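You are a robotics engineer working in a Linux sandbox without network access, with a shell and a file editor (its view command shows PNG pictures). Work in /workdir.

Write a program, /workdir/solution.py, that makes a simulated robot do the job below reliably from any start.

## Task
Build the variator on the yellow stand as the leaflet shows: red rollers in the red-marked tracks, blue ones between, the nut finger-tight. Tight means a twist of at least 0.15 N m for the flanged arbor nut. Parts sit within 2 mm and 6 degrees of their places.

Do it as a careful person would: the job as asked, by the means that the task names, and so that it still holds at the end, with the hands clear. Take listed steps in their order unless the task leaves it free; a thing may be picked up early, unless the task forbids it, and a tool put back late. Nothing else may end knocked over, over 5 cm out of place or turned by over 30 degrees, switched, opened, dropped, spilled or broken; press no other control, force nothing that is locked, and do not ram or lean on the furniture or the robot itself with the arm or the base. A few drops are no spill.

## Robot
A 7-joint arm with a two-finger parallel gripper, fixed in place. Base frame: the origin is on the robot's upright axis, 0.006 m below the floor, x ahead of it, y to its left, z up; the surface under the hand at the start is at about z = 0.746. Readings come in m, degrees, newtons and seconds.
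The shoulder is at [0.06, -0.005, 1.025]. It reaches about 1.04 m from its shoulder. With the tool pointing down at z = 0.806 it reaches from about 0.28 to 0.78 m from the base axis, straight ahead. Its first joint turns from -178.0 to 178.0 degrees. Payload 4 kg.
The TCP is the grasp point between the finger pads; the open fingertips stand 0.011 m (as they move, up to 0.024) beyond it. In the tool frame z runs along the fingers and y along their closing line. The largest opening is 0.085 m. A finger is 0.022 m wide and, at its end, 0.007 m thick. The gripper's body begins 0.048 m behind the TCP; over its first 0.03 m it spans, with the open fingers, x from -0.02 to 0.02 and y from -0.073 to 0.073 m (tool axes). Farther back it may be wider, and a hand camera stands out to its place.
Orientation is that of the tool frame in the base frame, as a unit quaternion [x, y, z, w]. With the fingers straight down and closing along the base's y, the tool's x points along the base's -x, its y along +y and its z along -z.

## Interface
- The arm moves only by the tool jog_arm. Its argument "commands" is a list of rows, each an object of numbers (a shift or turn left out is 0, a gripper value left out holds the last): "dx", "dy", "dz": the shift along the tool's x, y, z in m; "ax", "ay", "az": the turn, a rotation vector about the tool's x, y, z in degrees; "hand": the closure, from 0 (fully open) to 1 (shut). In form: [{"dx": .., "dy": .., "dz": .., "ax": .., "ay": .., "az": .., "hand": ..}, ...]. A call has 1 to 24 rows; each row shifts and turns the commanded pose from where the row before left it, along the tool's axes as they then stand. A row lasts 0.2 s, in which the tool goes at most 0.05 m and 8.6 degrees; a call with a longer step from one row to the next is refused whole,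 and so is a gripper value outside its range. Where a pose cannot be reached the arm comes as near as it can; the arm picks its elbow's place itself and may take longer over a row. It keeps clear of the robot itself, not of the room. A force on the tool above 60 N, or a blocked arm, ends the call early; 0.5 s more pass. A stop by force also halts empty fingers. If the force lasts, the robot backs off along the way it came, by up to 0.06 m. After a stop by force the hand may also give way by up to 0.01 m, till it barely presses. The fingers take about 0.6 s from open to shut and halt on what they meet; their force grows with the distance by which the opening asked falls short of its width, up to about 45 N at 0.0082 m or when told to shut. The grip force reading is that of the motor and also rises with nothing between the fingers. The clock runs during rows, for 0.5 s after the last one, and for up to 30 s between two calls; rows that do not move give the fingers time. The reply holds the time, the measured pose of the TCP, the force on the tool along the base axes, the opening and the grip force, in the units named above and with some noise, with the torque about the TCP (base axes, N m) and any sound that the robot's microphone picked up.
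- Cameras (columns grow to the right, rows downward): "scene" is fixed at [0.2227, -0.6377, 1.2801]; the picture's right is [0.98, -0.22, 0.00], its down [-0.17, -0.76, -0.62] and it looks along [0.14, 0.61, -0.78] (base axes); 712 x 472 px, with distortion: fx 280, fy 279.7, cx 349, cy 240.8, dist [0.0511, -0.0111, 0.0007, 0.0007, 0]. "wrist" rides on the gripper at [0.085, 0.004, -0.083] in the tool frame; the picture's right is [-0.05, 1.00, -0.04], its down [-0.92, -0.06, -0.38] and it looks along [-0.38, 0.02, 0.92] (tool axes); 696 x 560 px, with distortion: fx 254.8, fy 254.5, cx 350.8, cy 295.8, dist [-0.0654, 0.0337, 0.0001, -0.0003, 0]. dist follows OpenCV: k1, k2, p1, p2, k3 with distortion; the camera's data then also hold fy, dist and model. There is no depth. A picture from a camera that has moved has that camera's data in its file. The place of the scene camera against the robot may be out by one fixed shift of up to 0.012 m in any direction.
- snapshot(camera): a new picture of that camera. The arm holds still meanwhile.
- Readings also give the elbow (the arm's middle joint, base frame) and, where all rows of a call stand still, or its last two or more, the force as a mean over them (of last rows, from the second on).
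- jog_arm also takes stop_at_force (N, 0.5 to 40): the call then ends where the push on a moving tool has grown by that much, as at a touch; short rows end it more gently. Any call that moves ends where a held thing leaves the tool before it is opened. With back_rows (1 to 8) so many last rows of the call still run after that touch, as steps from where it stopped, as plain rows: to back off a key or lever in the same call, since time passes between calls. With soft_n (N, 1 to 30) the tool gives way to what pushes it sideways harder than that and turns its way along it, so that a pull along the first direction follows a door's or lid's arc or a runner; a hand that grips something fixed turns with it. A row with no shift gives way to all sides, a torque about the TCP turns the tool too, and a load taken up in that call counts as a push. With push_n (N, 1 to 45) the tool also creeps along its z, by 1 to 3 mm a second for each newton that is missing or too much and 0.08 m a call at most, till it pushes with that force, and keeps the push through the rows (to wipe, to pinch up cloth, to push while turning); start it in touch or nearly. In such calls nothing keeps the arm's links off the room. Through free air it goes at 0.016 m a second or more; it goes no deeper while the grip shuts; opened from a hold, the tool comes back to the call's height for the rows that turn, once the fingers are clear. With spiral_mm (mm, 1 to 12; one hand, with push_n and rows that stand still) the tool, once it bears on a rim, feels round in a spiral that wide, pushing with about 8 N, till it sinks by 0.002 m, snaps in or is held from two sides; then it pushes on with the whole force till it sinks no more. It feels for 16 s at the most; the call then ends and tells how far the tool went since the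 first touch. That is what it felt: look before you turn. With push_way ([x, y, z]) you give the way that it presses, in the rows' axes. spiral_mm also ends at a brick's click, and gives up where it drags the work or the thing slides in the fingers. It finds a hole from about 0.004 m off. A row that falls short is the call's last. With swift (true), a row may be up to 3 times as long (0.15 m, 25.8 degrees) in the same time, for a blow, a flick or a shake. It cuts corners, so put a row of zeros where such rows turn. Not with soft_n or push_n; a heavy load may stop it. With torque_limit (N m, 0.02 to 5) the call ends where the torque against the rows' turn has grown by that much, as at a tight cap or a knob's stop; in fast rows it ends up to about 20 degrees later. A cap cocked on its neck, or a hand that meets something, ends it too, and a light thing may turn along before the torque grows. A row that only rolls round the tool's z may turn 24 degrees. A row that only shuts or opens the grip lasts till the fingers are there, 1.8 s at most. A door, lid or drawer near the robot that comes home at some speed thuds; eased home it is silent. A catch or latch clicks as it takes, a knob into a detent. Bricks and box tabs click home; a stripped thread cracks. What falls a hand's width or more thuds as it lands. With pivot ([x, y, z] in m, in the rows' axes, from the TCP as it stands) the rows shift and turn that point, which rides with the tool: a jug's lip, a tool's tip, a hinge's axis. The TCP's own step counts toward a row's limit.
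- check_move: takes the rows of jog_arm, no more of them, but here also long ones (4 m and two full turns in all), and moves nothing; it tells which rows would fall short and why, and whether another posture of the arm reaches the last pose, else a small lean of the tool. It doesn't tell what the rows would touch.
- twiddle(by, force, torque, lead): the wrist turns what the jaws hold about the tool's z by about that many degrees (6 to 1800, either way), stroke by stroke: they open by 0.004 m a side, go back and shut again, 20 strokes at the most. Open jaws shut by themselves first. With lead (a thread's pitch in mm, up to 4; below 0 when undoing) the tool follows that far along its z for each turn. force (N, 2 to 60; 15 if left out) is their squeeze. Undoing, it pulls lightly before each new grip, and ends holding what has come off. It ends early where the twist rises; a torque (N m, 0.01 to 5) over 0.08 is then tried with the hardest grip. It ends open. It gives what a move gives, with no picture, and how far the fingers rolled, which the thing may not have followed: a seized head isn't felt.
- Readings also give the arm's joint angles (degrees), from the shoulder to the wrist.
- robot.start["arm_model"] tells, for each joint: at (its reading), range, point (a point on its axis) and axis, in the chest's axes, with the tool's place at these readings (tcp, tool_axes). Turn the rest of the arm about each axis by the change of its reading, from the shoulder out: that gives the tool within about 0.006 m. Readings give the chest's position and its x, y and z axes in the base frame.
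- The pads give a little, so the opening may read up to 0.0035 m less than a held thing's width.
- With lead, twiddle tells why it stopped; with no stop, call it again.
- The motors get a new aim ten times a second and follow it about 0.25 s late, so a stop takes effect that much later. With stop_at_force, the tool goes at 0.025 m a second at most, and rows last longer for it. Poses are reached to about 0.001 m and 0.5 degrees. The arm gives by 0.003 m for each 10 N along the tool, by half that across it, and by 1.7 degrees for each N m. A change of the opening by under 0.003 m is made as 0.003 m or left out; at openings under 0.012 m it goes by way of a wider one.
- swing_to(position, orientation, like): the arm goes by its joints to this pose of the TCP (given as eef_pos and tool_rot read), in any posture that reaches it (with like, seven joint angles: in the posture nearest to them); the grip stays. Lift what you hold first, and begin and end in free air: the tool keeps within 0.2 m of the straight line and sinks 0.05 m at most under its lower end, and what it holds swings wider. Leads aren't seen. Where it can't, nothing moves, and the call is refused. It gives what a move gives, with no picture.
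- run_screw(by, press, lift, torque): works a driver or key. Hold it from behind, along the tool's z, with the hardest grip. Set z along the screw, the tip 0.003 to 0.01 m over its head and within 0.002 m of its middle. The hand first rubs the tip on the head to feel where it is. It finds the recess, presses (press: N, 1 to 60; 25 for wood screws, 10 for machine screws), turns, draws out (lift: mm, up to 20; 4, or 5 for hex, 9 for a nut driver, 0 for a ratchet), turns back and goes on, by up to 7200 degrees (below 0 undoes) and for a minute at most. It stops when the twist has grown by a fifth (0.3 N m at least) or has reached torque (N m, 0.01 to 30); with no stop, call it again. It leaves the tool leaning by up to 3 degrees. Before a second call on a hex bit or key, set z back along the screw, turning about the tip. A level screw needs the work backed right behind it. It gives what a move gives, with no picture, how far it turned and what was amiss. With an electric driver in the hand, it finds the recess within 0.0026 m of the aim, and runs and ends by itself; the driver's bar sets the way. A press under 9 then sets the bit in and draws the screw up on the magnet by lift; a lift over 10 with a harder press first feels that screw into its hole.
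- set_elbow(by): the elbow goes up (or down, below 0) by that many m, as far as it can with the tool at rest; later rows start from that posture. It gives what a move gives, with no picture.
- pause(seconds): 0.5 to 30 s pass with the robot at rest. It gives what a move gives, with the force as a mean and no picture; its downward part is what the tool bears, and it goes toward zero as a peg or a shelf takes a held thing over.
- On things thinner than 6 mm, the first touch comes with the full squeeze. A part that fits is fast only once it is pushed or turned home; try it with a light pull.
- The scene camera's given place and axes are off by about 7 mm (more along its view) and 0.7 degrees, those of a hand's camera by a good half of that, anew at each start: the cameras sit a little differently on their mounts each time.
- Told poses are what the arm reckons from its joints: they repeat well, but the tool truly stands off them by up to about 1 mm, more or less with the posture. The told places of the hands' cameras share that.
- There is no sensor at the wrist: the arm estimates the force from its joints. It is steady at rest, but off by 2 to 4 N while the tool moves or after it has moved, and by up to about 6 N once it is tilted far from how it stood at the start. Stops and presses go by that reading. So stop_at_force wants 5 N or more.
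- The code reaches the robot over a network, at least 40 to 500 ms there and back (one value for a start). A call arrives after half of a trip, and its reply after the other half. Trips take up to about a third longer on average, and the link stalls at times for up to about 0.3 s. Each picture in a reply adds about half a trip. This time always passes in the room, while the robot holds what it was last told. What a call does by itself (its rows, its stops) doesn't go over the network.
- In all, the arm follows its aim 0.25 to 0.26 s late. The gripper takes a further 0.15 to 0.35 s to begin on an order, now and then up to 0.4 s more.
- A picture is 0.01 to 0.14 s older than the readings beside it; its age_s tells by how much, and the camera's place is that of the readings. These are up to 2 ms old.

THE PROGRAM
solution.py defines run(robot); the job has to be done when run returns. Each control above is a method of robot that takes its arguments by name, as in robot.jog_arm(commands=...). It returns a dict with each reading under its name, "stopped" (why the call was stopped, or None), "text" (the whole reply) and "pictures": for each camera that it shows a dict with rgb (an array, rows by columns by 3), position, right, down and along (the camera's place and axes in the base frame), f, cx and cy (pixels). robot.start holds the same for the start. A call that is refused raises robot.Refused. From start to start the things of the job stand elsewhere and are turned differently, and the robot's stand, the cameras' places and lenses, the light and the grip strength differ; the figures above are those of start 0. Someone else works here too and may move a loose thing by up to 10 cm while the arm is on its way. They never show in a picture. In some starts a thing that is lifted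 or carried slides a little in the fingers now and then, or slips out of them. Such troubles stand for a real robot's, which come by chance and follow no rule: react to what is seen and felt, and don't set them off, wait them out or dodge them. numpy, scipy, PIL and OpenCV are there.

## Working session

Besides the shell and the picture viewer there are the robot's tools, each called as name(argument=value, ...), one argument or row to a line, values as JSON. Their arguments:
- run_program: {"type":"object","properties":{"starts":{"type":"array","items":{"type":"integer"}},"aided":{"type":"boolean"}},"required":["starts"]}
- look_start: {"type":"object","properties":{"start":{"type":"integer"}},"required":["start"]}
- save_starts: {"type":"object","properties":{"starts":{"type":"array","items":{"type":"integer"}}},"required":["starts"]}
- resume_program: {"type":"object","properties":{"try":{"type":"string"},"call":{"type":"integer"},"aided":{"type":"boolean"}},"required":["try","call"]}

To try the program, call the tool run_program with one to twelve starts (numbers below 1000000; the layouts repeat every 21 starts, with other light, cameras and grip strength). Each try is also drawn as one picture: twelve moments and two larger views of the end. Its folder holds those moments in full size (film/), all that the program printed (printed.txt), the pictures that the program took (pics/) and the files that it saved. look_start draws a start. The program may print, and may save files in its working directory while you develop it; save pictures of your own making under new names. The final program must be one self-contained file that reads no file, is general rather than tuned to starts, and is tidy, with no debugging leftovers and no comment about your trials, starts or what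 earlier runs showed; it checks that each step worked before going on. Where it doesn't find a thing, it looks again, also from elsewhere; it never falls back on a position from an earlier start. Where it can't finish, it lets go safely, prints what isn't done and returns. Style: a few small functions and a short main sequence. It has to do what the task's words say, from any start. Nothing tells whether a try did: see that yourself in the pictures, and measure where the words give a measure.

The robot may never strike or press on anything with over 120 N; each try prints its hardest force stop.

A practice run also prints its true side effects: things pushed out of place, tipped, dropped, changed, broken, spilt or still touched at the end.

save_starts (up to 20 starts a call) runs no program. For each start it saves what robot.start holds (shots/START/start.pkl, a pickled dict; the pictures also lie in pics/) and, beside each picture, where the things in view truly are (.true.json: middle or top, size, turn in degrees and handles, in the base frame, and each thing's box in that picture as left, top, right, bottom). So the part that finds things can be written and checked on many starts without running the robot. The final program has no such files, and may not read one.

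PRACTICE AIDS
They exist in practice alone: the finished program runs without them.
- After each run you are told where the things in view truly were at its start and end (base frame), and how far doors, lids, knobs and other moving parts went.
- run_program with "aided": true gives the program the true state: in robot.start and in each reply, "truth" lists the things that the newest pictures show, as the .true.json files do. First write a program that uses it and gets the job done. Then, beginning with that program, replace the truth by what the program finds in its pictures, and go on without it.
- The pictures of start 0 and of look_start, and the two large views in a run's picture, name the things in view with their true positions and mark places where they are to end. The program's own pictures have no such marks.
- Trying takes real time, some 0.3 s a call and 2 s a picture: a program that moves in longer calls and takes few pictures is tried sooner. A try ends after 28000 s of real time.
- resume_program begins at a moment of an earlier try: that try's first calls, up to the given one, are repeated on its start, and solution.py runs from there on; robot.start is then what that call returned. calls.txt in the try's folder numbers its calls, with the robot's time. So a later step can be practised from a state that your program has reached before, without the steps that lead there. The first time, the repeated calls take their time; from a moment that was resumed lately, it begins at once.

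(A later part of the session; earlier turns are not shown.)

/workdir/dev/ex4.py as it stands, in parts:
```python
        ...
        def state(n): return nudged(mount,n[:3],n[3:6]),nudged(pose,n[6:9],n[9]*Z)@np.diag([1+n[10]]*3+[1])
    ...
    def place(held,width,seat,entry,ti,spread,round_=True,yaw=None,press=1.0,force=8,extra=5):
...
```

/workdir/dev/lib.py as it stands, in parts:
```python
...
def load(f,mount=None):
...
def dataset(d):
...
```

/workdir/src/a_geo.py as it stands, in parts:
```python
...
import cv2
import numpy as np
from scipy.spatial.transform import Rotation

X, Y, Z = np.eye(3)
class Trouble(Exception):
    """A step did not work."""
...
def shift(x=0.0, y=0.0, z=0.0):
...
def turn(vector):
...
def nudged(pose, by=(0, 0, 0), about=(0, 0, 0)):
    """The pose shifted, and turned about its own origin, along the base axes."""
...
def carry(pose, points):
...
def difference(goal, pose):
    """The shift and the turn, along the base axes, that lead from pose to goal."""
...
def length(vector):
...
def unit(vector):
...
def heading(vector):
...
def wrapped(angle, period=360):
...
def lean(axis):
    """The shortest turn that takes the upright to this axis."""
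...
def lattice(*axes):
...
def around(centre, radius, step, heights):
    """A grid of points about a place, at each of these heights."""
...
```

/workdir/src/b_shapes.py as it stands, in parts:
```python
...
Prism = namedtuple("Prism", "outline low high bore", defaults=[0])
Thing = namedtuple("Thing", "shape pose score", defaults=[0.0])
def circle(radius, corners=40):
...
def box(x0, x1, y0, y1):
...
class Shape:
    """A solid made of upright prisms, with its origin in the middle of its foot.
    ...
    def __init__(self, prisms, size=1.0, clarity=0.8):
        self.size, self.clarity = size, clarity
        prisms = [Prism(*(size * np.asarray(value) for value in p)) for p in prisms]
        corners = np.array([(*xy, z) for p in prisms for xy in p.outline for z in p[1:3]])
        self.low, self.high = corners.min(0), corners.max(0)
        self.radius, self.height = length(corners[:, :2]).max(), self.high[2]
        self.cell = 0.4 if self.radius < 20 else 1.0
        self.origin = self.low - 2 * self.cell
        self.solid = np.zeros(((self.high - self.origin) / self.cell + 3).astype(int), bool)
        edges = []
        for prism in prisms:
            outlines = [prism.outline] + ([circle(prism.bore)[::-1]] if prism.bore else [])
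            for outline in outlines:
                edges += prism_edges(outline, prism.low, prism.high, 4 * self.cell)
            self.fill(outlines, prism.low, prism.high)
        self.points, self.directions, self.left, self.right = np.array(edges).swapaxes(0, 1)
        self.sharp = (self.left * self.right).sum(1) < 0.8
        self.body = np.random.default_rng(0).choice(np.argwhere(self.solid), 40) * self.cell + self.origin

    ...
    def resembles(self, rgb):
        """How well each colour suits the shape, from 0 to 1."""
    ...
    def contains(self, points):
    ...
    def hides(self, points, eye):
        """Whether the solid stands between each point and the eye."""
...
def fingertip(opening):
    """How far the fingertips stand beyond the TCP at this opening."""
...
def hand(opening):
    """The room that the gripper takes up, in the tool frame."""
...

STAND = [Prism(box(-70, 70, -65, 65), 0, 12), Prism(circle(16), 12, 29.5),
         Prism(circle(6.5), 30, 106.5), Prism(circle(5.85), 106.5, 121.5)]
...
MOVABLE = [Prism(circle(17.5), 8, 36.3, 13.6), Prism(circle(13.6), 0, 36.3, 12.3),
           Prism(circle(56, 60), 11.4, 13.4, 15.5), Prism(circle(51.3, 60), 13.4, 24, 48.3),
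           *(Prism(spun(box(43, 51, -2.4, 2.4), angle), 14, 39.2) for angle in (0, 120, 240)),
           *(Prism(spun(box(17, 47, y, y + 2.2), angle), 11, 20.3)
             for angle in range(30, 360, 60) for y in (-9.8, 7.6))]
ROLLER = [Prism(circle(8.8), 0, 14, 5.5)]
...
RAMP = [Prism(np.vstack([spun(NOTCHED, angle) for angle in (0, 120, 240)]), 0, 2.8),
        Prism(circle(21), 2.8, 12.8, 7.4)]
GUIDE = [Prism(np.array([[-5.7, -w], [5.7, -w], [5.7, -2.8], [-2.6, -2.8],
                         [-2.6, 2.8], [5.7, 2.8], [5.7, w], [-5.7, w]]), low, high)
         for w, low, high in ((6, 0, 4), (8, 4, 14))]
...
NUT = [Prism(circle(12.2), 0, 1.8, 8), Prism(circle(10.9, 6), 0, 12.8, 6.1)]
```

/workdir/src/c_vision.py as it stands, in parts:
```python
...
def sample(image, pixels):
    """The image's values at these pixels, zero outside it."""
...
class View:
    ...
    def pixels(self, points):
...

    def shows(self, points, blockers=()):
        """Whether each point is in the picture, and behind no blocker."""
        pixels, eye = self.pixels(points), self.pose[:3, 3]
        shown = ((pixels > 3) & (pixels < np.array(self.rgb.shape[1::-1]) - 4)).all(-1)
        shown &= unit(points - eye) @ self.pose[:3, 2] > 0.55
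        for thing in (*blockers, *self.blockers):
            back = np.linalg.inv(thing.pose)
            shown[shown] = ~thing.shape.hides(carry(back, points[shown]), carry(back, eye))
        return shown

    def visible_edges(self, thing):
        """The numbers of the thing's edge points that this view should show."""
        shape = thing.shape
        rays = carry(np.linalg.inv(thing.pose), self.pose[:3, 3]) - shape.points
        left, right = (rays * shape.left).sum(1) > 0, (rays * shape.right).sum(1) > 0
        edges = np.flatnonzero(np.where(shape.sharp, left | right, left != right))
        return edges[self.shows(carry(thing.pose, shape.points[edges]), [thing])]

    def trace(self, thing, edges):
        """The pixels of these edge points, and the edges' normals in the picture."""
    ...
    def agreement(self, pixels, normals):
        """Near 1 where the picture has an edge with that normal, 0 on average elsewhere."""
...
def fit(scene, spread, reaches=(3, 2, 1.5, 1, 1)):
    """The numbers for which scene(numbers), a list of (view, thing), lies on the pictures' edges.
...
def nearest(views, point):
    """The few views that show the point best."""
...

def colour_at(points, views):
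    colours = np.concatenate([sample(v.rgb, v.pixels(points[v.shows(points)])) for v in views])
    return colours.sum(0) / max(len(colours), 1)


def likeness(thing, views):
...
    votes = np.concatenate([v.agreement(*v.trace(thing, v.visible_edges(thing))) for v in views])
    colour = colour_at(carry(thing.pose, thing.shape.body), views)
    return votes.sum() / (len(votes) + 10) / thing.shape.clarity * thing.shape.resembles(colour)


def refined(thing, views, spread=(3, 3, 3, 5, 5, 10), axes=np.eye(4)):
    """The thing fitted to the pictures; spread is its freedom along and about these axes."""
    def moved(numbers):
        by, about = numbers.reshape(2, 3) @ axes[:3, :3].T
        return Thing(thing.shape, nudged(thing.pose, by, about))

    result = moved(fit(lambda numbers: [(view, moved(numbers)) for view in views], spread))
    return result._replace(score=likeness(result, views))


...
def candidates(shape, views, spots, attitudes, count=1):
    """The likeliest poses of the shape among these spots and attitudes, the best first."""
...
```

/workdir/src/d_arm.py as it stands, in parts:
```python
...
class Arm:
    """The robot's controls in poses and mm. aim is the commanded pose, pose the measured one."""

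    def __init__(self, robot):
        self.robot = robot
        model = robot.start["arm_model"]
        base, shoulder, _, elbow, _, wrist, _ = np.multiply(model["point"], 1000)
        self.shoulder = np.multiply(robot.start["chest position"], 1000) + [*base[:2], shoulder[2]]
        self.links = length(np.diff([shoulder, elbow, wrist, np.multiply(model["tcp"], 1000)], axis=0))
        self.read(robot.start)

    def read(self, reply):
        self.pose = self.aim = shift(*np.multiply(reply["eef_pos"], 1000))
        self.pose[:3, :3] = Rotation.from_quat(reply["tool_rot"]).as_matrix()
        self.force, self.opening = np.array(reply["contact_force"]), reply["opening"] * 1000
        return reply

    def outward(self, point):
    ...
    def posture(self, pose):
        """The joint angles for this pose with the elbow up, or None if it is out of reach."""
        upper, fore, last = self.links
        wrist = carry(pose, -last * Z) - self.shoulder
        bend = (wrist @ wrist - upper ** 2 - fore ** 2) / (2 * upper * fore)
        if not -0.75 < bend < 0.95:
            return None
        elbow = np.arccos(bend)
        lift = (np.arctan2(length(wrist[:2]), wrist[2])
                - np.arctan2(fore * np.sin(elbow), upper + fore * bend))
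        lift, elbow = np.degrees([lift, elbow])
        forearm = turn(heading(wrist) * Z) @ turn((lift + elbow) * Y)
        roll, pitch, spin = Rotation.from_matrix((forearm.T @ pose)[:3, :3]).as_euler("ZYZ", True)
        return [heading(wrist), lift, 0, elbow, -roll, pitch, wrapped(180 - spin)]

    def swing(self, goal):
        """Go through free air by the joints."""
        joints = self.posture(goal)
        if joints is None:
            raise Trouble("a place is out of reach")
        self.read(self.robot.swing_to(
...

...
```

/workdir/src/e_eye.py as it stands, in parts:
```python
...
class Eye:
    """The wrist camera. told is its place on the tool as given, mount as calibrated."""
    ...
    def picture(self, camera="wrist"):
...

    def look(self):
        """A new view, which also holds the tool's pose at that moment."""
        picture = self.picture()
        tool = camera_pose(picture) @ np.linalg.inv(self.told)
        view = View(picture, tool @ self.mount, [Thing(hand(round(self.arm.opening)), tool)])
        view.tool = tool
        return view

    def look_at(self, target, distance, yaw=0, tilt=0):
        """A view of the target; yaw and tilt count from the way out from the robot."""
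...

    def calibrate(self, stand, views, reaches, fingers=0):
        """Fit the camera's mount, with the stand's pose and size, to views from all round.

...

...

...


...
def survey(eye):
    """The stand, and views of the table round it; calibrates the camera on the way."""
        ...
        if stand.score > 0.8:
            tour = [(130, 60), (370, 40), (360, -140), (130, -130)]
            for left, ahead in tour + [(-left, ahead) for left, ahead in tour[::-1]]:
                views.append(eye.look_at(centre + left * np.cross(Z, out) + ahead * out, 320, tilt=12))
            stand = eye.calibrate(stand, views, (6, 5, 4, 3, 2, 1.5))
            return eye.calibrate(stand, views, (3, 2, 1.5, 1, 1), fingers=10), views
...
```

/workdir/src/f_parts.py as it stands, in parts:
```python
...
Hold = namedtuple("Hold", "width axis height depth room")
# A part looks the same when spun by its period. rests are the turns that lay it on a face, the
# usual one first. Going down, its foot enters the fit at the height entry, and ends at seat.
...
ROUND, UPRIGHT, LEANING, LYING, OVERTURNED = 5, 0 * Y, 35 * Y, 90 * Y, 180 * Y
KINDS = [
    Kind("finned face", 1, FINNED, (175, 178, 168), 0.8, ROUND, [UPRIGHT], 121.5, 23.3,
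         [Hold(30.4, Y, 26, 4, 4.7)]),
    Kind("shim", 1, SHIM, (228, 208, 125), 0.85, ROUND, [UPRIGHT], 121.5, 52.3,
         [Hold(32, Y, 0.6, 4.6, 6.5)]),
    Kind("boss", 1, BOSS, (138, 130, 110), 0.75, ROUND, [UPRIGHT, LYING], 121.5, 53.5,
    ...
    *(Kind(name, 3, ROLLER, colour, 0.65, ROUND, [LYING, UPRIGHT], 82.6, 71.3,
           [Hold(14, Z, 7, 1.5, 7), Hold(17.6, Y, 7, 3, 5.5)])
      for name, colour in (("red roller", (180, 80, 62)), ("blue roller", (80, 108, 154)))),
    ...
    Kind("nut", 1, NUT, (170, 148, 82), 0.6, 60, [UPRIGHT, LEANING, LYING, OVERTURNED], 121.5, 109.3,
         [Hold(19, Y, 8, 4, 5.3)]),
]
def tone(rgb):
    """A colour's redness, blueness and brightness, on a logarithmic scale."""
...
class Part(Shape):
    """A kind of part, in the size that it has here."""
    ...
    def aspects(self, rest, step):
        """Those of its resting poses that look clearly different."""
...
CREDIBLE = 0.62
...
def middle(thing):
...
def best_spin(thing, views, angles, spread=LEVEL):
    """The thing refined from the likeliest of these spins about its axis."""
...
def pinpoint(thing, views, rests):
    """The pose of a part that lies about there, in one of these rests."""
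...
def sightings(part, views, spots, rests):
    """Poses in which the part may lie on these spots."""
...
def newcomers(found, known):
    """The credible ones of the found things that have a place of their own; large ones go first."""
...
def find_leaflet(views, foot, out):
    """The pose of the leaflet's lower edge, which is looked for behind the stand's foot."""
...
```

View /workdir/runs/015_start0/film.png

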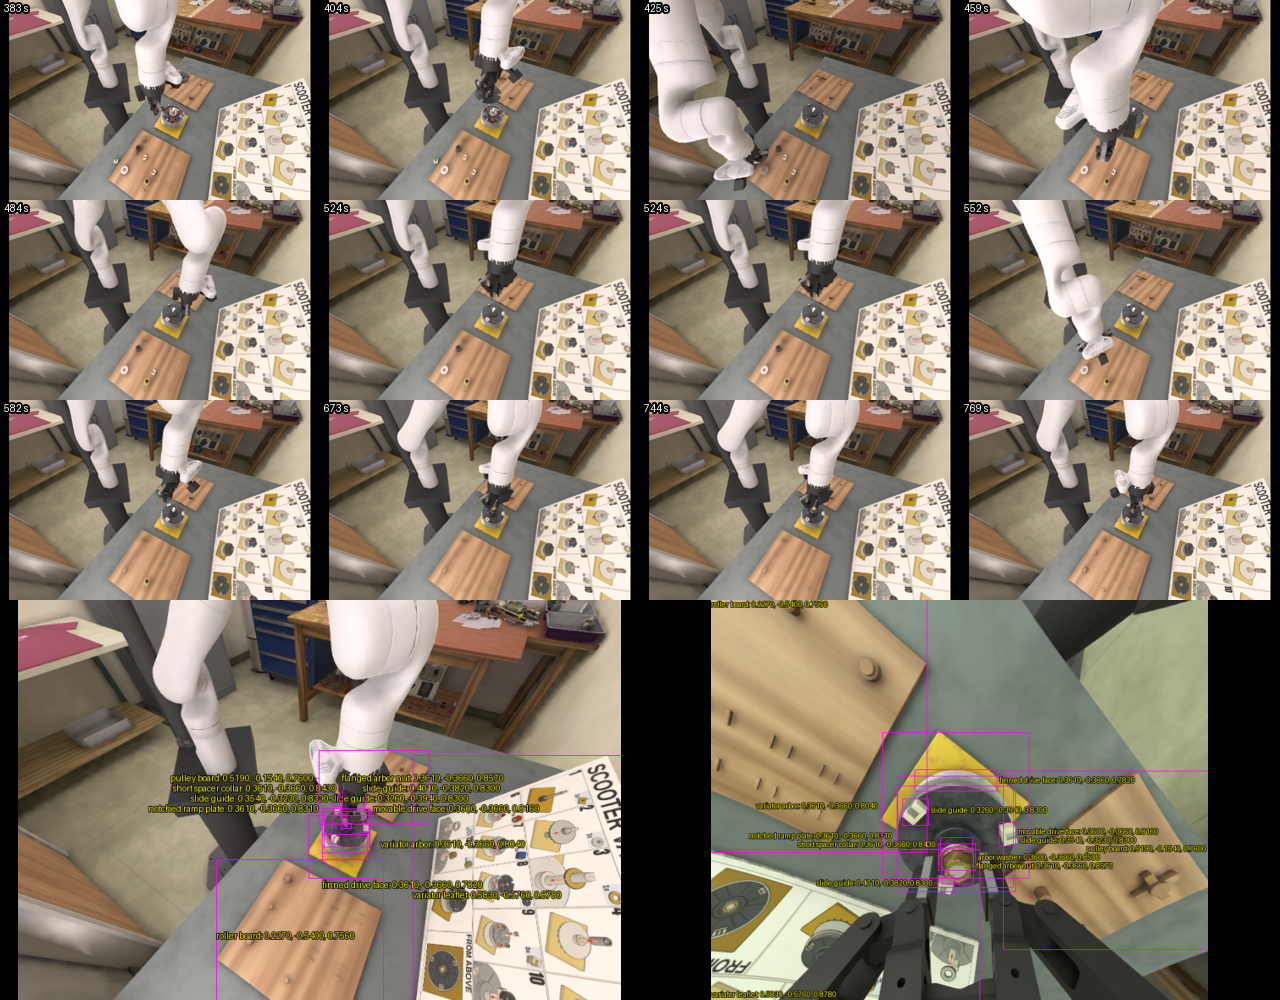

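```bash
cd /workdir && python3 - <<'E'
s=open('src/a_geo.py').read()
s=s.replace("import numpy as np\n","import numpy as np\nfrom numpy.linalg import inv\n")
open('src/a_geo.py','w').write(s)
s=open('src/b_shapes.py').read()
s=s.replace("STAND = [",'''WRIST = [Prism(circle(45), -150, -78), Prism(circle(68), -230, -150), Prism(box(40, 112, -42, 42), -170, -62)]
STAND = [''')
s=s.replace("self.cell = 0.4 if self.radius < 20 else 1.0","self.cell = 0.4 if self.radius < 20 else 1.0")
open('src/b_shapes.py','w').write(s)
s=open('src/c_vision.py').read()
s=s.replace('''    def shows(self, points, blockers=()):
        """Whether each point is in the picture, and behind no blocker."""''','''    def shows(self, points, owner=None):
        """Whether each point is in the picture, and behind no blocker other than its owner."""''')
s=s.replace('''        for thing in (*blockers, *self.blockers):
            back = np.linalg.inv(thing.pose)
            shown[shown] = ~thing.shape.hides(carry(back, points[shown]), carry(back, eye))
''','''        for thing in self.blockers:
            if thing.shape is not owner:
                back = inv(thing.pose)
                shown[shown] = ~thing.shape.hides(carry(back, points[shown]), carry(back, eye))
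''')
s=s.replace('''        shape = thing.shape
        rays = carry(np.linalg.inv(thing.pose), self.pose[:3, 3]) - shape.points
''','''        shape, eye = thing.shape, carry(inv(thing.pose), self.pose[:3, 3])
        rays = eye - shape.points
''')
s=s.replace('''        return edges[self.shows(carry(thing.pose, shape.points[edges]), [thing])]
''','''        edges = edges[self.shows(carry(thing.pose, shape.points[edges]), shape)]
        return edges[~shape.hides(shape.points[edges], eye)]
''')
a=s.index('def colour_at'); b=s.index('def refined')
s=s[:a]+'''def likeness(thing, views):
    """How well the pictures show the thing's edges and colour where they belong; about 1 is usual."""
    shape, body = thing.shape, carry(thing.pose, thing.shape.body)
    votes = np.concatenate([v.agreement(*v.trace(thing, v.visible_edges(thing))) for v in views])
    colours = np.concatenate([sample(v.rgb, v.pixels(body[v.shows(body, shape)])) for v in views])
    colour = colours.sum(0) / max(len(colours), 1)
    return votes.sum() / (len(votes) + 10) / shape.clarity * shape.resembles(colour)


'''+s[b:]
open('src/c_vision.py','w').write(s)

s=open('src/d_arm.py').read()
a=s.index('    def swing')
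s=s[:a]+'''    def reaches(self, pose):
        joints = self.posture(pose)
        return joints is not None and joints[5] < 112 and abs(joints[6]) < 165

    def drawn_in(self, pose):
        """The pose, brought as much nearer to the robot as its reach requires."""
        options = (nudged(pose, -way * self.outward(pose[:3, 3])) for way in range(0, 200, 5))
        return next(filter(self.posture, options), pose)

    def effort(self, pose):
        """How far the tool is from pointing down, with its camera turned away from the robot."""
        twist = wrapped(heading(pose[:3, 0]) - heading(pose[:3, 3] - self.shoulder))
        return np.degrees(np.arccos(min(-pose[2, 2], 1))) + abs(twist) / 20

    def swing(self, goal):
        """Go through free air by the joints."""
        joints = self.posture(goal)
        if joints is None:
            raise Trouble("a place is out of reach")
        if self.call("swing_to", position=(goal[:3, 3] / 1000).tolist(),
                     orientation=Rotation.from_matrix(goal[:3, :3]).as_quat().tolist(),
                     like=np.clip(joints, -170, 170).tolist()):
            raise Trouble("the arm was stopped on its way")

    def jog(self, goal, speed, **options):
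        """Go in a straight line; tells why the arm stopped, if it did."""
        by, about = difference(goal, self.aim)
        count = int(max(length(by) / (0.2 * speed), length(about) / 8)) + 1
        rows = []
        for share in np.arange(count) / count:
            step = np.array([by / 1000, about]) @ nudged(self.aim, about=share * about)[:3, :3] / count
            rows.append(dict(zip(("dx", "dy", "dz", "ax", "ay", "az"), step.ravel().tolist())))
        for first in range(0, count, 24):
            stopped = self.call("jog_arm", commands=rows[first:first + 24], **options)
            if stopped:
                return stopped
        self.aim = goal

    def move(self, goal, speed=150):
        """Go in a straight line through free air, where the measured pose corrects the aim."""
        if self.jog(goal, speed):
            raise Trouble("the arm was stopped on its way")
        by, about = difference(self.pose, goal)
        share = 0.3 if length(by) < 1.5 and length(about) < 1 else 1
        self.aim = nudged(goal, share * by, share * about)

    def feel(self, goal, speed=10):
        """Go gently until something is touched; tells how far above the goal that was."""
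        self.jog(goal, speed, stop_at_force=7)
        return self.pose[2, 3] - goal[2, 3]

    def grip(self, opening):
        """Drive the fingers to this opening, or against what lies between them."""
        aim, self.load = self.aim, 0
        self.call("jog_arm", commands=[{"hand": float(np.clip(1 - opening / 85, 0, 1))}])
        self.aim = aim
'''
s=s.replace("-0.75 < bend < 0.95","-0.8 < bend < 0.96")
s=s.replace('''    """The robot's controls in poses and mm. aim is the commanded pose, pose the measured one."""
''','''    """The robot's controls in poses and mm.

    aim is the commanded pose, pose the measured one, and load the width of what is held.
    """
''').replace("self.robot = robot\n","self.robot, self.load = robot, 0\n")
s=s.replace('''        self.force, self.opening = np.array(reply["contact_force"]), reply["opening"] * 1000
        return reply
''','''        self.opening = reply["opening"] * 1000

    def call(self, control, **arguments):
        """Use a control; tells why it stopped early, if it did."""
        try:
            reply = getattr(self.robot, control)(**arguments)
        except self.robot.Refused as refusal:
            raise Trouble(f"the robot refused a move ({refusal})") from refusal
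        self.read(reply)
        if self.opening < self.load - 3:
            self.load = 0
            raise Trouble("it slipped out of the fingers")
        return reply["stopped"]
''')
open('src/d_arm.py','w').write(s)

s=open('src/e_eye.py').read()
s=s.replace("np.linalg.inv","inv")
s=s.replace('''    def look(self):''','''    def look(self, blockers=()):''').replace("[Thing(hand(round(self.arm.opening)), tool)])","[Thing(hand(round(self.arm.opening)), tool), *blockers])")
s=s.replace('''    def calibrate(''','''    def tour(self, centre):
        """Views of the table on both sides of this place."""
        out, stops = self.arm.outward(centre), [(130, 60), (370, 40), (360, -140), (130, -130)]
        return [self.look_at(centre + left * np.cross(Z, out) + ahead * out, 320, tilt=12)
                for left, ahead in stops + [(-left, ahead) for left, ahead in stops[::-1]]]

    def calibrate(''')
a=s.index("            tour = [(130"); b=s.index("            stand = eye.calibrate(stand, views, (6")
s=s[:a]+"            views += eye.tour(centre)\n"+s[b:]
open('src/e_eye.py','w').write(s)

s=open('src/f_parts.py').read()
s=s.replace('''usual one first. Going down, its foot enters the fit at the height entry, and ends at seat.
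Kind = namedtuple("Kind", "name count prisms colour clarity period rests entry seat holds")''','''usual one first. It ends at the height seat over the table. The hand takes it to proud above
# that, leaning by slant at the most.
Kind = namedtuple("Kind", "name count prisms colour clarity period rests seat holds proud slant",
                  defaults=[0, 33])''')
s=s.replace(" 121.5, "," ").replace(" 82.6, "," ").replace(" 92.7, "," ")
s=s.replace("Hold(17.6, Y, 7, 3, 5.5)])","Hold(17.6, Y, 7, 3, 5.5)], proud=5, slant=8)").replace("[Hold(19, Y, 8, 4, 5.3)])","[Hold(19, Y, 8, 4, 5.3)], proud=6.5, slant=4)")
open('src/f_parts.py','w').write(s)
E
cat > src/g_bench.py <<'E'


# ---------------------------------------------------------------- planning

Grasp = namedtuple("Grasp", "thing tool width usual")


def grasps(thing):
    """All ways to take the part, with the fingers closing level."""
    part, axis = thing.shape, thing.pose[:3, 2]
    for hold in part.kind.holds:
        width, centre = hold.width * part.size, carry(thing.pose, hold.height * part.size * Z)
        lines = part.spins[:, :3, :3] @ hold.axis
        lines = np.unique(np.vstack([lines, -lines]).round(6), axis=0) @ thing.pose[:3, :3].T
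        for line in lines[np.abs(lines[:, 2]) < 0.2]:
            side = unit(np.cross(axis if axis[2] > 0.7 else Z, line))
            straight = shift(*centre)
            straight[:3, :3] = np.c_[side, line, np.cross(side, line)]
            for tilt in (*range(-30, 31, 5), 45, 60):
                sin, cos = abs(np.sin(np.radians(tilt))) + 1e-6, np.cos(np.radians(tilt))
                aside = np.clip(11 - (hold.room - hold.depth * cos) / sin, 0, 6.5)
                depth = min(hold.depth, (hold.room - (11 - aside) * sin) / cos)
                tool = straight @ turn(tilt * Y) @ shift(np.sign(tilt) * aside, 0, depth - fingertip(width))
                yield Grasp(thing, tool, width, hold is part.kind.holds[0])


class Bench:
    """What is known to be on the table, and which moves that leaves room for."""

    def __init__(self, eye):
        self.arm, self.wrist = eye.arm, Shape(WRIST)
        stand, self.views = survey(eye)
        self.foot, self.size = stand.pose[:3, 3], stand.shape.size
        self.leaflet = find_leaflet(self.views, self.foot, self.arm.outward(self.foot))
        self.parts = [Part(kind, self.size) for kind in KINDS]
        self.built, self.loose, self.bumps = [stand], [], []
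        self.face = self.red_track = None
        self.look_for(self.parts, self.views, self.foot, 560, faces=1)

    def look_for(self, parts, views, centre, radius, faces=None):
        """Take note of those parts that the views show about this place; tells if there are any."""
        spots = around(centre, radius, 2, self.foot[2] + self.size * np.array([0, 9, 18]))
        across, behind, _ = np.moveaxis(carry(inv(self.leaflet), spots), -1, 0)
        spots = spots[(np.abs(behind + 170) < 330) & ((np.abs(across) > 215) | (behind < 0))]
        found = [thing for part in parts for thing in sightings(part, views, spots, part.kind.rests[:faces])]
        found = newcomers(found, self.built + self.loose)
        self.loose += found
        return bool(found)

    def forget(self, thing):
        self.loose = [other for other in self.loose if other is not thing]

    def register(self, views):
        """Bring the poses of the built parts into line with these close views."""
        def scene(by):
            return [(view, Thing(thing.shape, nudged(thing.pose, by)))
                    for view in views for thing in self.built if thing.shape.radius > 40]

        if self.face:
            self.built[self.face] = best_spin(
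                self.built[self.face], views, np.arange(-12, 13, 1.5), (1, 1, 0.5, 0.01, 0.01, 2))
        by = fit(scene, (1, 1, 1))
        self.built = [thing if number == self.face else Thing(thing.shape, nudged(thing.pose, by))
                      for number, thing in enumerate(self.built)]

    def add(self, thing, views):
        """Count the part as built in. The movable face shows which tracks are marked red."""
        def redness(angle):
            marks = carry(thing.pose, [self.size * carry(turn((angle + third) * Z), [38, 0, 12])
                                       for third in (0, 120, 240)])
            return sum(tone(sample(view.rgb, view.pixels(marks)))[:, 0].sum() for view in views)

        if thing.shape.kind.prisms is MOVABLE:
            self.face, self.red_track = len(self.built), max((30, 90), key=redness)
        self.built.append(thing)

    def seats(self, part):
        """The vacant poses for the part in the variator."""
        kind, size = part.kind, self.size
        if kind.prisms not in (ROLLER, RAMP, GUIDE):
            pose = self.built[0].pose @ shift(z=kind.seat * size)
            if kind.prisms is MOVABLE:
                pose[:2, 3] = middle(self.built[-1])[:2]
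            return [pose]
        face = self.built[self.face]
        pose = face.pose @ shift(z=(kind.seat - face.shape.kind.seat) * size)
        if kind.prisms is RAMP:
            return [pose]
        if kind.prisms is GUIDE:
            ways = [shift(45.4 * size)]
        else:
            track = turn((self.red_track + (0 if kind.name == "red roller" else 60)) * Z)
            ways = [track @ shift(28.8 * size) @ turn(side * X) @ shift(z=-7 * size) for side in (90, -90)]
        seats = [Thing(part, pose @ turn(third * Z) @ way) for third in (0, 120, 240) for way in ways]
        taken = [middle(thing) for thing in self.built if thing.shape is part]
        return [seat.pose for seat in seats if all(length(middle(seat) - place) > 20 for place in taken)]

    def clearings(self, part):
        """Plain, empty places beside the stand, the best first."""
        def clutter(spot):
            patch = around(spot, part.radius + 14, 2, [spot[2] + 5])
            edges = [length(sample(v.slant, v.pixels(patch))).mean() for v in nearest(self.views, spot)]
            return np.mean(edges) + sum(length(middle(thing) - spot) < thing.shape.radius + part.radius + 35
                                        for thing in self.loose)

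        spots = self.foot + np.c_[circle(110 + part.radius, 24), np.zeros(24)]
        return sorted(spots[np.abs(length((spots - self.arm.shoulder)[:, :2]) - 510) < 170], key=clutter)[:3]

    def is_free(self, tool, opening, strict=True):
        """Whether the hand can be there, clear of the table, the leaflet and, if strict, the parts."""
        sheet = carry(self.leaflet @ turn(60 * X), lattice(range(-228, 229, 6), range(0, 310, 6), [4]))
        points = np.vstack([sheet.reshape(-1, 3), *self.bumps,
                            *map(outline, self.built + self.loose if strict else [])])
        return all(carry(tool, shape.points)[:, 2].min() > self.foot[2] + clearance
                   and not shape.contains(carry(inv(tool), points)).any()
                   for shape, clearance in ((hand(round(opening)), -9), (self.wrist, 12)))

    def ways(self, goals, held, slant, rise):
        """Tool poses that put the held part in one of these poses from this height, the best first."""
        tools = (np.array(goals)[:, None] @ held.shape.spins @ inv(held.pose)).reshape(-1, 4, 4)
        tools = tools[(-tools[:, 2, 2] > np.cos(np.radians(slant))) & (np.abs(tools[:, 2, 1]) < 0.12)]
        return (tool for tool in sorted(tools, key=self.arm.effort)
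                if self.arm.reaches(tool) and self.arm.reaches(nudged(tool, rise * Z)))

    def headroom(self, part):
        """How far over its seat the part is clear of the arbor."""
        return self.built[0].shape.height - part.kind.seat * self.size + (15 if part.kind.prisms is ROLLER else 8)

    def way_to_seat(self, held):
        part = held.shape
        return next(self.ways(self.seats(part), held, part.kind.slant, self.headroom(part)), None)

    def way_to_table(self, held, rests, spots):
        ways = (tool for rest in rests if rest is not LEANING for spot in spots for tool in self.ways(
            shift(*spot) @ held.shape.aspects(rest, 15), held, 65, 30) if self.is_free(tool, 40))
        return next(ways, None)

    def choose_grasp(self, thing):
        """The best grasp from which the part can be built in or, failing that, be laid down better."""
        part, spots = thing.shape, self.clearings(thing.shape)
        options = sorted(grasps(thing), key=lambda grasp: self.arm.effort(grasp.tool))
        for strict in (True, False):
            for rest in (None, *part.kind.rests):
                for grasp in options:
                    tool, held = grasp.tool, Thing(part, inv(grasp.tool) @ thing.pose)
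                    if (self.arm.reaches(tool) and self.arm.reaches(nudged(tool, 30 * Z))
                            and (grasp.usual and self.way_to_seat(held) is not None if rest is None
                                 else self.way_to_table(held, [rest], spots) is not None)
                            and self.is_free(tool, grasp.width + 7, strict)):
                        return grasp
        raise Trouble("there is no way to take it")
E
cat > src/h_build.py <<'E'


# ---------------------------------------------------------------- handling

PECKS = [(0, 0), (0, 0), *circle(0.7, 4), *circle(1.4, 6), *circle(2.3, 2)]


class Fitter:
    """Moves the parts. held is the part in the hand, with its pose in the tool frame."""

    def __init__(self, robot):
        self.arm = Arm(robot)
        self.eye = Eye(self.arm)
        self.bench = Bench(self.eye)
        self.held = None

    def aloft(self, pose):
        return self.arm.drawn_in(nudged(pose, (self.bench.foot[2] + 200 - pose[2, 3]) * Z))

    def rise(self):
        if self.arm.pose[2, 3] < self.bench.foot[2] + 195:
            self.arm.move(self.aloft(self.arm.aim))

    def fly_over(self, pose):
        self.rise()
        self.arm.swing(self.aloft(pose))

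    def stepped_back(self, tool, rise):
        """A pose above the tool's from which the camera looks more nearly straight down on its work."""
        back = self.arm.drawn_in(nudged(tool, rise * Z - 60 * unit(tool[:3, 0] * [1, 1, 0])))
        return back if self.bench.is_free(back, 60) else self.arm.drawn_in(nudged(tool, (rise + 30) * Z))

    def look(self):
        held = [Thing(self.held.shape, self.arm.pose @ self.held.pose)] if self.arm.load else []
        return self.eye.look(self.bench.built + held)

    def seek(self, part, centre):
        """Find a part again: about this place first, then all over the table."""
        self.rise()
        self.arm.grip(85)
        centre, bench = np.r_[centre[:2], self.bench.foot[2]], self.bench
        views = [self.eye.look_at(centre + np.r_[aside, 0], 300) for aside in circle(60, 3)]
        if not bench.look_for([part], views, centre, 180):
            bench.views = self.eye.tour(bench.foot)
            bench.look_for([part], bench.views, bench.foot, 620)

    def approach(self, thing):
        """Go close to a part and see how it lies; gives the grasp, or None if the part is not there."""
        arm, bench, part = self.arm, self.bench, thing.shape
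        grasp = bench.choose_grasp(thing)
        for _ in range(4):
            viewpoint = self.stepped_back(grasp.tool, 55)
            self.fly_over(viewpoint)
            arm.grip(grasp.width + 7)
            arm.move(viewpoint)
            views = [self.look()]
            if pinpoint(thing, views, part.kind.rests).score < CREDIBLE:
                return None
            arm.move(arm.drawn_in(nudged(grasp.tool, 45 * Z)))
            arm.feel(nudged(grasp.tool, 22 * Z), speed=25)
            thing = pinpoint(thing, views + [self.look()], part.kind.rests)
            if thing.score < CREDIBLE:
                return None
            planned, grasp = grasp, bench.choose_grasp(thing)
            if length(difference(grasp.tool, planned.tool)[1]) < 25:
                return grasp
        raise Trouble("it is not clear how it lies")

    def pick(self, thing):
        """Take a part and lift it; tells whether it is held."""
        arm, grasp = self.arm, self.approach(thing)
        if grasp is None:
            return False
        arm.move(nudged(grasp.tool, 18 * Z))
        if arm.feel(grasp.tool, speed=14) > 3:
            tips = lattice([-8, 0, 8], np.array([-1, 1]) * (arm.opening / 2 + 3), [fingertip(arm.opening)])
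            self.bench.bumps.append(carry(arm.pose, tips).reshape(-1, 3))
            self.bench.loose.append(grasp.thing)
        else:
            arm.grip(grasp.width - 10)
            self.held = Thing(thing.shape, inv(grasp.tool) @ grasp.thing.pose)
            self.held.pose[:3, 3] -= carry(inv(grasp.tool), arm.pose[:3, 3]) * [1, 0, 1]
            if abs(arm.opening - grasp.width) < 2.5:
                arm.load = arm.opening
            else:
                arm.grip(arm.opening + 7 if arm.opening > grasp.width else grasp.width + 7)
        arm.move(nudged(arm.aim, 30 * Z), speed=60)
        return arm.load > 0

    def check_hold(self, view):
        """See how the part sits in the fingers, as it may have slid."""
        part, pose = self.held.shape, view.tool @ self.held.pose
        steady = refined(Thing(part, pose), [view], (1, 0.3, 0.3, 0.5, 2, 1), view.tool)
        spots = pose[:3, 3] + lattice(range(-8, 9), [0], range(-8, 9)) @ view.tool[:3, :3].T
        attitudes = [nudged(pose, -pose[:3, 3], angle * view.tool[:3, 1]) for angle in range(-20, 21, 5)]
        slid = refined(*candidates(part, [view], spots, attitudes), [view], (2, 0.3, 2, 1, 5, 2), view.tool)
        self.held = Thing(part, inv(view.tool) @ (slid if slid.score > steady.score + 0.1 else steady).pose)

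    def line_up(self):
        """Bring the held part over its seat; gives the tool's pose for that seat, or None."""
        arm, bench, part = self.arm, self.bench, self.held.shape
        tool = bench.way_to_seat(self.held)
        if tool is None or abs(arm.load - part.kind.holds[0].width * part.size) > 2.5:
            return None
        hover = nudged(tool, bench.headroom(part) * Z)
        self.fly_over(self.stepped_back(hover, 40))
        views = [self.look()]
        arm.move(hover)
        views.append(self.look())
        bench.register(views)
        if part.kind.prisms is not ROLLER:
            self.check_hold(views[1])
        tools = (np.array(bench.seats(part))[:, None] @ part.spins @ inv(self.held.pose)).reshape(-1, 4, 4)
        tool = min(tools, key=lambda option: sum(map(length, difference(option, tool))))
        return tool if length(lean(-tool[:3, 2])) < 1.5 * part.kind.slant else None

    def insert(self, tool):
        """Lower the held part into its fit, trying close by where it catches; tells if it went in."""
        arm, part = self.arm, self.held.shape
        goal = nudged(tool, part.kind.proud * part.size * Z)
        short = arm.pose[2, 3] - goal[2, 3] - 4
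        for aside in PECKS:
            aim = nudged(goal, goal[:3, :2] @ aside * [1, 1, 0])
            arm.move(nudged(aim, (short + 4) * Z), speed=30)
            short = arm.feel(nudged(aim, -2 * Z)) - 2
            if short < 2.5:
                return True
        arm.move(nudged(tool, self.bench.headroom(part) * Z), speed=40)
        return False

    def tighten(self):
        """Run the nut down its thread until the twist is well above finger-tight."""
        for _ in range(6):
            stopped = self.arm.call("twiddle", by=1800, force=15, torque=0.4, lead=1.25 * float(self.bench.size))
            self.arm.load = 0
            if stopped and "rose to the torque" in stopped:
                return
        raise Trouble("it does not become tight")

    def release(self, tool):
        """Let go of the part that this tool pose seats, and see that it lies in its seat."""
        arm, part = self.arm, self.held.shape
        seat = Thing(part, tool @ self.held.pose)
        if arm.load:
            arm.grip(arm.load + 4)
        arm.move(nudged(arm.aim, 25 * Z), speed=60)
        views = [self.look()]
        arm.move(nudged(arm.aim, max(self.bench.headroom(part) - 25, 0) * Z))
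        arm.move(self.stepped_back(arm.aim, 10))
        views.append(self.look())
        spots = around(seat.pose[:3, 3], 4, 1, seat.pose[2, 3] + np.arange(-1, 12))
        rough, = candidates(part, views, spots, [nudged(seat.pose, -seat.pose[:3, 3])])
        thing = best_spin(rough, views, range(0, 60, 5) if part.kind.prisms is NUT else [0])
        if thing.score > 0.45 and abs(middle(thing) - middle(seat))[2] < 2.2:
            self.bench.add(thing, views)
            return True
        return False

    def lay_down(self):
        """Set the held part down beside the stand, on its usual face if the hand can turn that far."""
        arm, bench, part = self.arm, self.bench, self.held.shape
        tool = bench.way_to_table(self.held, part.kind.rests, bench.clearings(part))
        if tool is None:
            raise Trouble("there is no place to lay it down")
        self.fly_over(tool)
        arm.move(arm.drawn_in(nudged(tool, 55 * Z)))
        arm.feel(nudged(tool, 8 * Z), speed=25)
        arm.feel(nudged(tool, -3 * Z))
        bench.loose.append(Thing(part, arm.pose @ self.held.pose))
        arm.grip(arm.load + 7)
        arm.move(nudged(arm.aim, 30 * Z), speed=60)

    def attempt(self, part):
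        """One try at building in a part of this kind; tells whether it worked."""
        bench = self.bench
        things = [thing for thing in bench.loose if thing.shape is part]
        if not things:
            return False
        thing = min(things, key=lambda option: length(middle(option) - self.arm.shoulder))
        bench.forget(thing)
        if not self.pick(thing):
            return False
        tool = self.line_up()
        if tool is None or not self.insert(tool):
            return False
        if part.kind.prisms is NUT:
            self.tighten()
        return self.release(tool)

    def install(self, part):
        """Build in one part of this kind, taking it anew or looking for it as often as need be."""
        reason = "it could not be found, taken or seated"
        for _ in range(8):
            try:
                if self.attempt(part):
                    return
            except Trouble as trouble:
                reason = trouble
            if self.arm.load:
                self.lay_down()
            if sum(thing.shape is part for thing in self.bench.built + self.bench.loose) < part.kind.count:
                self.seek(part, self.arm.pose[:3, 3])
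        raise Trouble(reason)


def run(robot):
    steps = [kind.name for kind in KINDS for _ in range(kind.count)]
    try:
        fitter = Fitter(robot)
        for part in fitter.bench.parts:
            for _ in range(part.kind.count):
                fitter.install(part)
                steps.pop(0)
        fitter.rise()
        print("The variator is built and its nut is tight.")
    except Trouble as trouble:
        print(f"Stopped: {trouble}. Not fitted: {', '.join(steps)}.")
E
sed -i 's/if kind.prisms not in (ROLLER, RAMP, GUIDE):/if kind.count == 1 and kind.prisms is not RAMP:/' src/g_bench.py
cat > dev/log.py <<'E'

# ---- development logging
import pickle as _pk, traceback as _tb, time as _time
np.set_printoptions(precision=2,suppress=True,linewidth=200)
_LOG=open('log.txt','w')
_N=[0,None]
def log(*a): print(f'[{_N[0]}]',*a,file=_LOG,flush=True)
def fmt(T,ref=None):
    if ref is not None: T=np.linalg.inv(ref)@T
    ax=T[:3,2]*np.sign(T[2,2]+1e-9)
    return f"{T[:3,3].round(1)} lean{lean(ax)[:2].round(1)} yaw{heading(T[:3,0]):.1f}"
def dif(a,b,frame=np.eye(4)): return ' '.join(str((x@frame[:3,:3]).round(1)) for x in difference(a,b))
_NAMES=dict(finned='finned',shim='brass',boss='long',movable='movable',red='red',blue='blue',ramp='notched',slide='slide',collar='short',washer='arbor w',nut='flanged')
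def vs_truth(thing,frame=np.eye(4)):
    T=[t for t in _N[1].seen if t['name'].startswith(_NAMES[thing.shape.kind.name.split()[0]])]
    if not T: return ''
    t=min(T,key=lambda t:length(np.array(t['centre'])*1000-middle(thing)))
    return f"truth{((np.array(t['centre'])*1000-middle(thing))@frame[:3,:3]).round(1)} t{t['tilt']}"
class Spy:
    def __init__(s,r): s.r=r; s.start=r.start; s.Refused=r.Refused; s.seen=[]; _N[1]=s
    def __getattr__(s,name):
        def call(**k):
            try: rep=getattr(s.r,name)(**k)
            except s.Refused as e: log('REFUSED',name,e); raise
            _N[0]+=1; s.last=rep
            if name!='snapshot':
                o={a:b for a,b in k.items() if a not in('commands','position','orientation','like')}
                known=('time','eef_pos','tool_rot','contact_force','moment','opening','finger_force','joint','elbow','chest','mean force')
                extra=[l for l in rep['text'].split('\n') if not l.startswith(known)]
                log('   ',name,len(k.get('commands',[])),o or '',(np.array(rep['eef_pos'])*1000).round(1),'F',rep['contact_force'],'M',rep['moment'],'w',round(rep['opening']*1000,1),rep['finger_force'],'q347',[rep['joint angles'][i] for i in (2,3,6)],'t',rep['time'],'STOP' if rep['stopped'] else '')
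                extra=[e for e in extra if 'by as much as was asked' not in e]
                if extra: log('TEXT',name,extra)
            else: s.seen=rep.get('truth') or []
            return rep
        return call
def _wrap(owner,name):
    def deco(f):
        old=owner[name] if isinstance(owner,dict) else getattr(owner,name)
        def new(*a,**k): return f(old,*a,**k)
        owner.__setitem__(name,new) if isinstance(owner,dict) else setattr(owner,name,new)
    return deco
def _plain(things): return [(t.shape.kind.name if hasattr(t.shape,'kind') else None,t.pose) for t in things]
@_wrap(Eye,'look')
def _(old,self,blockers=()):
    v=old(self,blockers); v.n=_N[0]
    p=dict(v.picture,tool=v.tool,mount=self.mount,told=self.told,opening=self.arm.opening,armpose=self.arm.pose,truth=self.arm.robot.seen,blockers=_plain(blockers))
    p['rgb']=cv2.imencode('.png',p['rgb'])[1]
    _pk.dump(p,open(f'v{_N[0]:03d}.pkl','wb'))
    return v
@_wrap(globals(),'survey')
def _(old,eye):
    s,views=old(eye); log('cal',np.r_[difference(eye.mount,eye.told)],fmt(s.pose),'k',round(s.shape.size,3),round(s.score,2))
    _pk.dump((eye.told,eye.mount,s.pose,s.shape.size,{},[v.n for v in views]),open('cal.pkl','wb')); return s,views
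@_wrap(Bench,'look_for')
def _(old,self,*a,**k):
    n=len(self.loose); t=_time.time(); r=old(self,*a,**k); log('look_for',f'{_time.time()-t:.0f}s',' '.join(f'{t.shape.kind.name[:4]} {t.score:.2f}'+(' '+fmt(t.pose) if n else '') for t in self.loose[n:]),len(self.loose)-n); return r
@_wrap(Bench,'choose_grasp')
def _(old,self,thing):
    t=_time.time(); g=old(self,thing); out=self.arm.outward(middle(thing))
    log(' grasp',thing.shape.kind.name,f'{thing.score:.2f}',(middle(thing)-self.foot*Z).round(1),f'r{length((middle(thing)-self.arm.shoulder)[:2]):.0f} t{length(lean(thing.pose[:3,2])):.0f}',vs_truth(thing,g.tool) if length(self.arm.pose[:3,3]-g.tool[:3,3])<40 else '',f'| tilt {np.degrees(np.arcsin(g.tool[2,0])):.0f} yaw {wrapped(heading(g.tool[:,0])-heading(out)):.0f} w {g.width:.1f}',f'{_time.time()-t:.0f}s'); return g
@_wrap(Bench,'register')
def _(old,self,views):
    b=list(self.built); old(self,views); f=self.face
    log(' register',difference(self.built[0].pose,b[0].pose)[0].round(1),*(['face',dif(self.built[f].pose,b[f].pose),f'{self.built[f].score:.2f} spin {wrapped(heading(self.built[f].pose[:,0])-heading(b[0].pose[:,0]),120):.1f}'] if f else []))
@_wrap(Fitter,'check_hold')
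def _(old,self,view):
    h=self.held; r=old(self,view); t=Thing(h.shape,view.tool@self.held.pose); log(' hold',(middle(self.held)-middle(h)).round(1),difference(self.held.pose,h.pose)[1].round(1),f'{likeness(t,[view]):.2f}',vs_truth(t,view.tool)); return r
@_wrap(Fitter,'insert')
def _(old,self,tool):
    n=_N[0]; feel=self.arm.feel; L=[]
    def f(*a,**k): r=feel(*a,**k); L.append(round(float(r)-2,1)); return r
    self.arm.feel=f
    try: r=old(self,tool)
    finally: del self.arm.feel; log(' insert',L)
    return r
@_wrap(globals(),'best_spin')
def _(old,*a,**k):
    _N[1].spun=old(*a,**k); return _N[1].spun
@_wrap(Fitter,'release')
def _(old,self,tool):
    seat=Thing(self.held.shape,tool@self.held.pose); r=old(self,tool); t=_N[1].spun
    log(' release' if r else ' RELEASE FAILED',(middle(t)-middle(seat)).round(1),f'{t.score:.2f}',vs_truth(seat)); return r
for _n in ('pick','approach','line_up'):
    @_wrap(Fitter,_n)
    def _(old,self,*a):
        r=old(self,*a)
        if r is None or r is False: log(' NO',old.__name__,self.arm.opening)
        return r
for _n in ('lay_down','seek'):
    @_wrap(Fitter,_n)
    def _(old,self,*a):
        log(' '+old.__name__.upper()); return old(self,*a)
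@_wrap(Fitter,'attempt')
def _(old,self,part):
    b=self.bench; log('ATTEMPT',part.kind.name)
    _pk.dump(dict(n=_N[0],told=self.eye.told,mount=self.eye.mount,foot=b.foot,size=b.size,leaflet=b.leaflet,built=_plain(b.built),loose=_plain(b.loose),bumps=b.bumps,face=b.face,red_track=b.red_track),open(f'state{_N[0]:03d}.pkl','wb'))
    try: return old(self,part)
    except Trouble as e: log(' TROUBLE',e); raise
@_wrap(Bench,'__init__')
def _(old,self,eye):
    if not RESUME: return old(self,eye)
    d=_pk.loads(RESUME); _N[0]+=d['n']; eye.told,eye.mount=d['told'],d['mount']; self.__dict__.update(d)
    self.arm,self.wrist=eye.arm,Shape(WRIST); self.parts=[Part(k,self.size) for k in KINDS]
    sh={p.kind.name:p for p in self.parts}; sh[None]=Shape(STAND,self.size)
    self.built,self.loose=([Thing(sh[n],p,1) for n,p in L] for L in (self.built,self.loose)); self.views=[eye.look()]
@_wrap(Fitter,'install')
def _(old,self,part):
    if sum(t.shape is part for t in self.bench.built)<part.kind.count: old(self,part)
@_wrap(globals(),'run')
def _(old,robot):
    try: old(Spy(robot))
    except Exception: log(_tb.format_exc()); raise
    log('END',f'cpu {_time.process_time():.0f}')
E
cat > dev/mk.py <<'E'
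import sys,glob
# mk.py [state.pkl] : development build (logging; resumes from a state).  mk.py final : the clean program
s=''.join(open(f).read() for f in sorted(glob.glob('/workdir/src/*.py')))
if sys.argv[1:]!=['final']:
    s+=open('/workdir/dev/log.py').read()
    s+='RESUME=%r\n'%(open(sys.argv[1],'rb').read() if len(sys.argv)>1 and sys.argv[1]!='-' else None)
    for f in sys.argv[2:]: s+=open(f).read()
compile(s,'solution.py','exec')
open('/workdir/solution.py','w').write(s)
E
python3 dev/mk.py
cat >> dev/lib.py <<'E'
def offline_bench(d,state=None):
    class R: start=pickle.load(open('/workdir/shots/0/start.pkl','rb'))
    stand,V,T=dataset(d); b=Bench.__new__(Bench); b.arm=Arm(R); b.wrist=Shape(WRIST); b.views=V; b.size=stand.shape.size
    b.parts=[Part(k,b.size) for k in KINDS]; b.sh={p.kind.name:p for p in b.parts}; b.sh[None]=stand.shape
    if state is None:
        b.foot=stand.pose[:3,3]; b.leaflet=find_leaflet(V,b.foot,b.arm.outward(b.foot)); b.built=[stand]; b.loose=[]; b.bumps=[]; b.face=b.red_track=None; b.T=T
    else:
        b.__dict__.update(pickle.load(open(state if isinstance(state,str) else f'{d}/state{state:03d}.pkl','rb')))
        b.built,b.loose=([Thing(b.sh[n],p,1) for n,p in L] for L in (b.built,b.loose))
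    def view(n,d=d):
        v=load(f'{d}/v{n:03d}.pkl'); v.blockers+=[Thing(b.sh[n],p) for n,p in v.picture.get('blockers',[])]; return v
    b.view=view
    return b
E
cat > tmp/t.py <<'E'
exec(open('dev/lib.py').read())
N=dict(finned=0,brass=1,long=2,movable=3,red=4,blue=5,notched=6,slide=7,short=8,arbor=9,flanged=10)
for d in ('43','47'):
    b=offline_bench('runs/016_start'+d)
    for t in b.T:
        n=t['name'].split()[0]; c=np.array(t['centre'])*1000
        if n in N and all(length(middle(o)-c)>5 for o in b.loose):
            sh=b.parts[N[n]]; b.loose.append(Thing(sh,shift(*c)@turn(t['yaw']*Z)@(turn(90*X) if sh.kind.prisms is ROLLER else np.eye(4))@shift(0,0,-sh.height/2)))
    for p in b.parts:
        for th in sorted([t for t in b.loose if t.shape is p],key=lambda o:length(middle(o)-b.arm.shoulder)):
            b.forget(th); t0=time.time(); g=b.choose_grasp(th); held=Thing(p,inv(g.tool)@th.pose); w=b.way_to_seat(held) if g.usual else None
            D=lambda T:f'tilt {np.degrees(np.arcsin(T[2,0])):.0f} yaw {wrapped(heading(T[:,0])-heading(b.arm.outward(T[:3,3]))):.0f}'
            print(d,p.kind.name,int(length((middle(th)-b.arm.shoulder)[:2])),D(g.tool),b.is_free(g.tool,g.width+7),'->',D(w) if w is not None else 'PARK '+D(b.way_to_table(held,p.kind.rests,b.clearings(p))),f'{time.time()-t0:.1f}s')
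            b.add(Thing(p,b.seats(p)[0] if w is None else w@held.pose),b.views)
E
python3 tmp/t.py
```

```text
43 finned face 800 tilt 20 yaw -0 True -> tilt 20 yaw 1 0.1s
43 shim 555 tilt 0 yaw -0 True -> tilt 0 yaw 1 0.1s
43 boss 576 tilt 0 yaw 2 True -> tilt 0 yaw 1 0.1s
43 movable face 680 tilt 0 yaw 25 True -> tilt 0 yaw 21 0.1s
43 red roller 599 tilt 0 yaw 7 True -> tilt -0 yaw -9 0.0s
43 red roller 698 tilt 0 yaw -62 True -> tilt 0 yaw 49 0.0s
43 red roller 713 tilt 0 yaw -68 True -> tilt -0 yaw -67 0.0s
43 blue roller 644 tilt 0 yaw -56 True -> tilt 0 yaw -9 0.0s
43 blue roller 714 tilt 0 yaw -58 True -> tilt -0 yaw 53 0.0s
43 blue roller 735 tilt 5 yaw 4 True -> PARK tilt 5 yaw 2 0.1s
43 ramp plate 645 tilt 0 yaw -21 True -> tilt 0 yaw -39 0.1s
43 slide guide 523 tilt 0 yaw 14 True -> tilt 0 yaw -41 0.0s
43 slide guide 644 tilt 0 yaw 76 True -> tilt 0 yaw 85 0.0s
43 slide guide 652 tilt -5 yaw 4 True -> tilt -5 yaw -160 0.0s
43 collar 587 tilt 0 yaw -2 True -> tilt 0 yaw 1 0.1s
43 washer 636 tilt 0 yaw 2 True -> tilt 0 yaw 1 0.1s
43 nut 705 tilt 0 yaw 18 True -> tilt 0 yaw 21 0.0s
47 finned face 762 tilt 10 yaw 2 True -> tilt 10 yaw 1 0.1s
47 shim 536 tilt 0 yaw -0 True -> tilt 0 yaw 1 0.1s
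47 boss 549 tilt 0 yaw -2 True -> tilt 0 yaw 1 0.1s
47 movable face 649 tilt 0 yaw -27 True -> tilt 0 yaw 6 0.1s
47 red roller 658 tilt 0 yaw -75 True -> tilt -0 yaw -25 0.0s
47 red roller 661 tilt 0 yaw -43 True -> tilt 0 yaw 34 0.0s
47 red roller 705 tilt 0 yaw -58 True -> tilt -0 yaw -82 0.0s
47 blue roller 623 tilt 0 yaw -70 True -> tilt -0 yaw -23 0.0s
47 blue roller 664 tilt 0 yaw 56 True -> tilt -0 yaw 37 0.0s
47 blue roller 745 tilt 10 yaw -7 True -> tilt 0 yaw -87 0.0s
47 ramp plate 563 tilt 0 yaw -18 True -> tilt 0 yaw -54 0.1s
47 slide guide 461 tilt 0 yaw -53 True -> tilt 0 yaw -58 0.0s
47 slide guide 571 tilt 0 yaw -42 True -> tilt 0 yaw 70 0.0s
47 slide guide 789 tilt 15 yaw 3 True -> PARK tilt 15 yaw 5 0.1s
47 collar 637 tilt 0 yaw -1 True -> tilt 0 yaw 1 0.1s
47 washer 618 tilt 0 yaw -0 True -> tilt 0 yaw 1 0.1s
47 nut 733 tilt 5 yaw -2 True -> PARK tilt 5 yaw -10 0.1s
```

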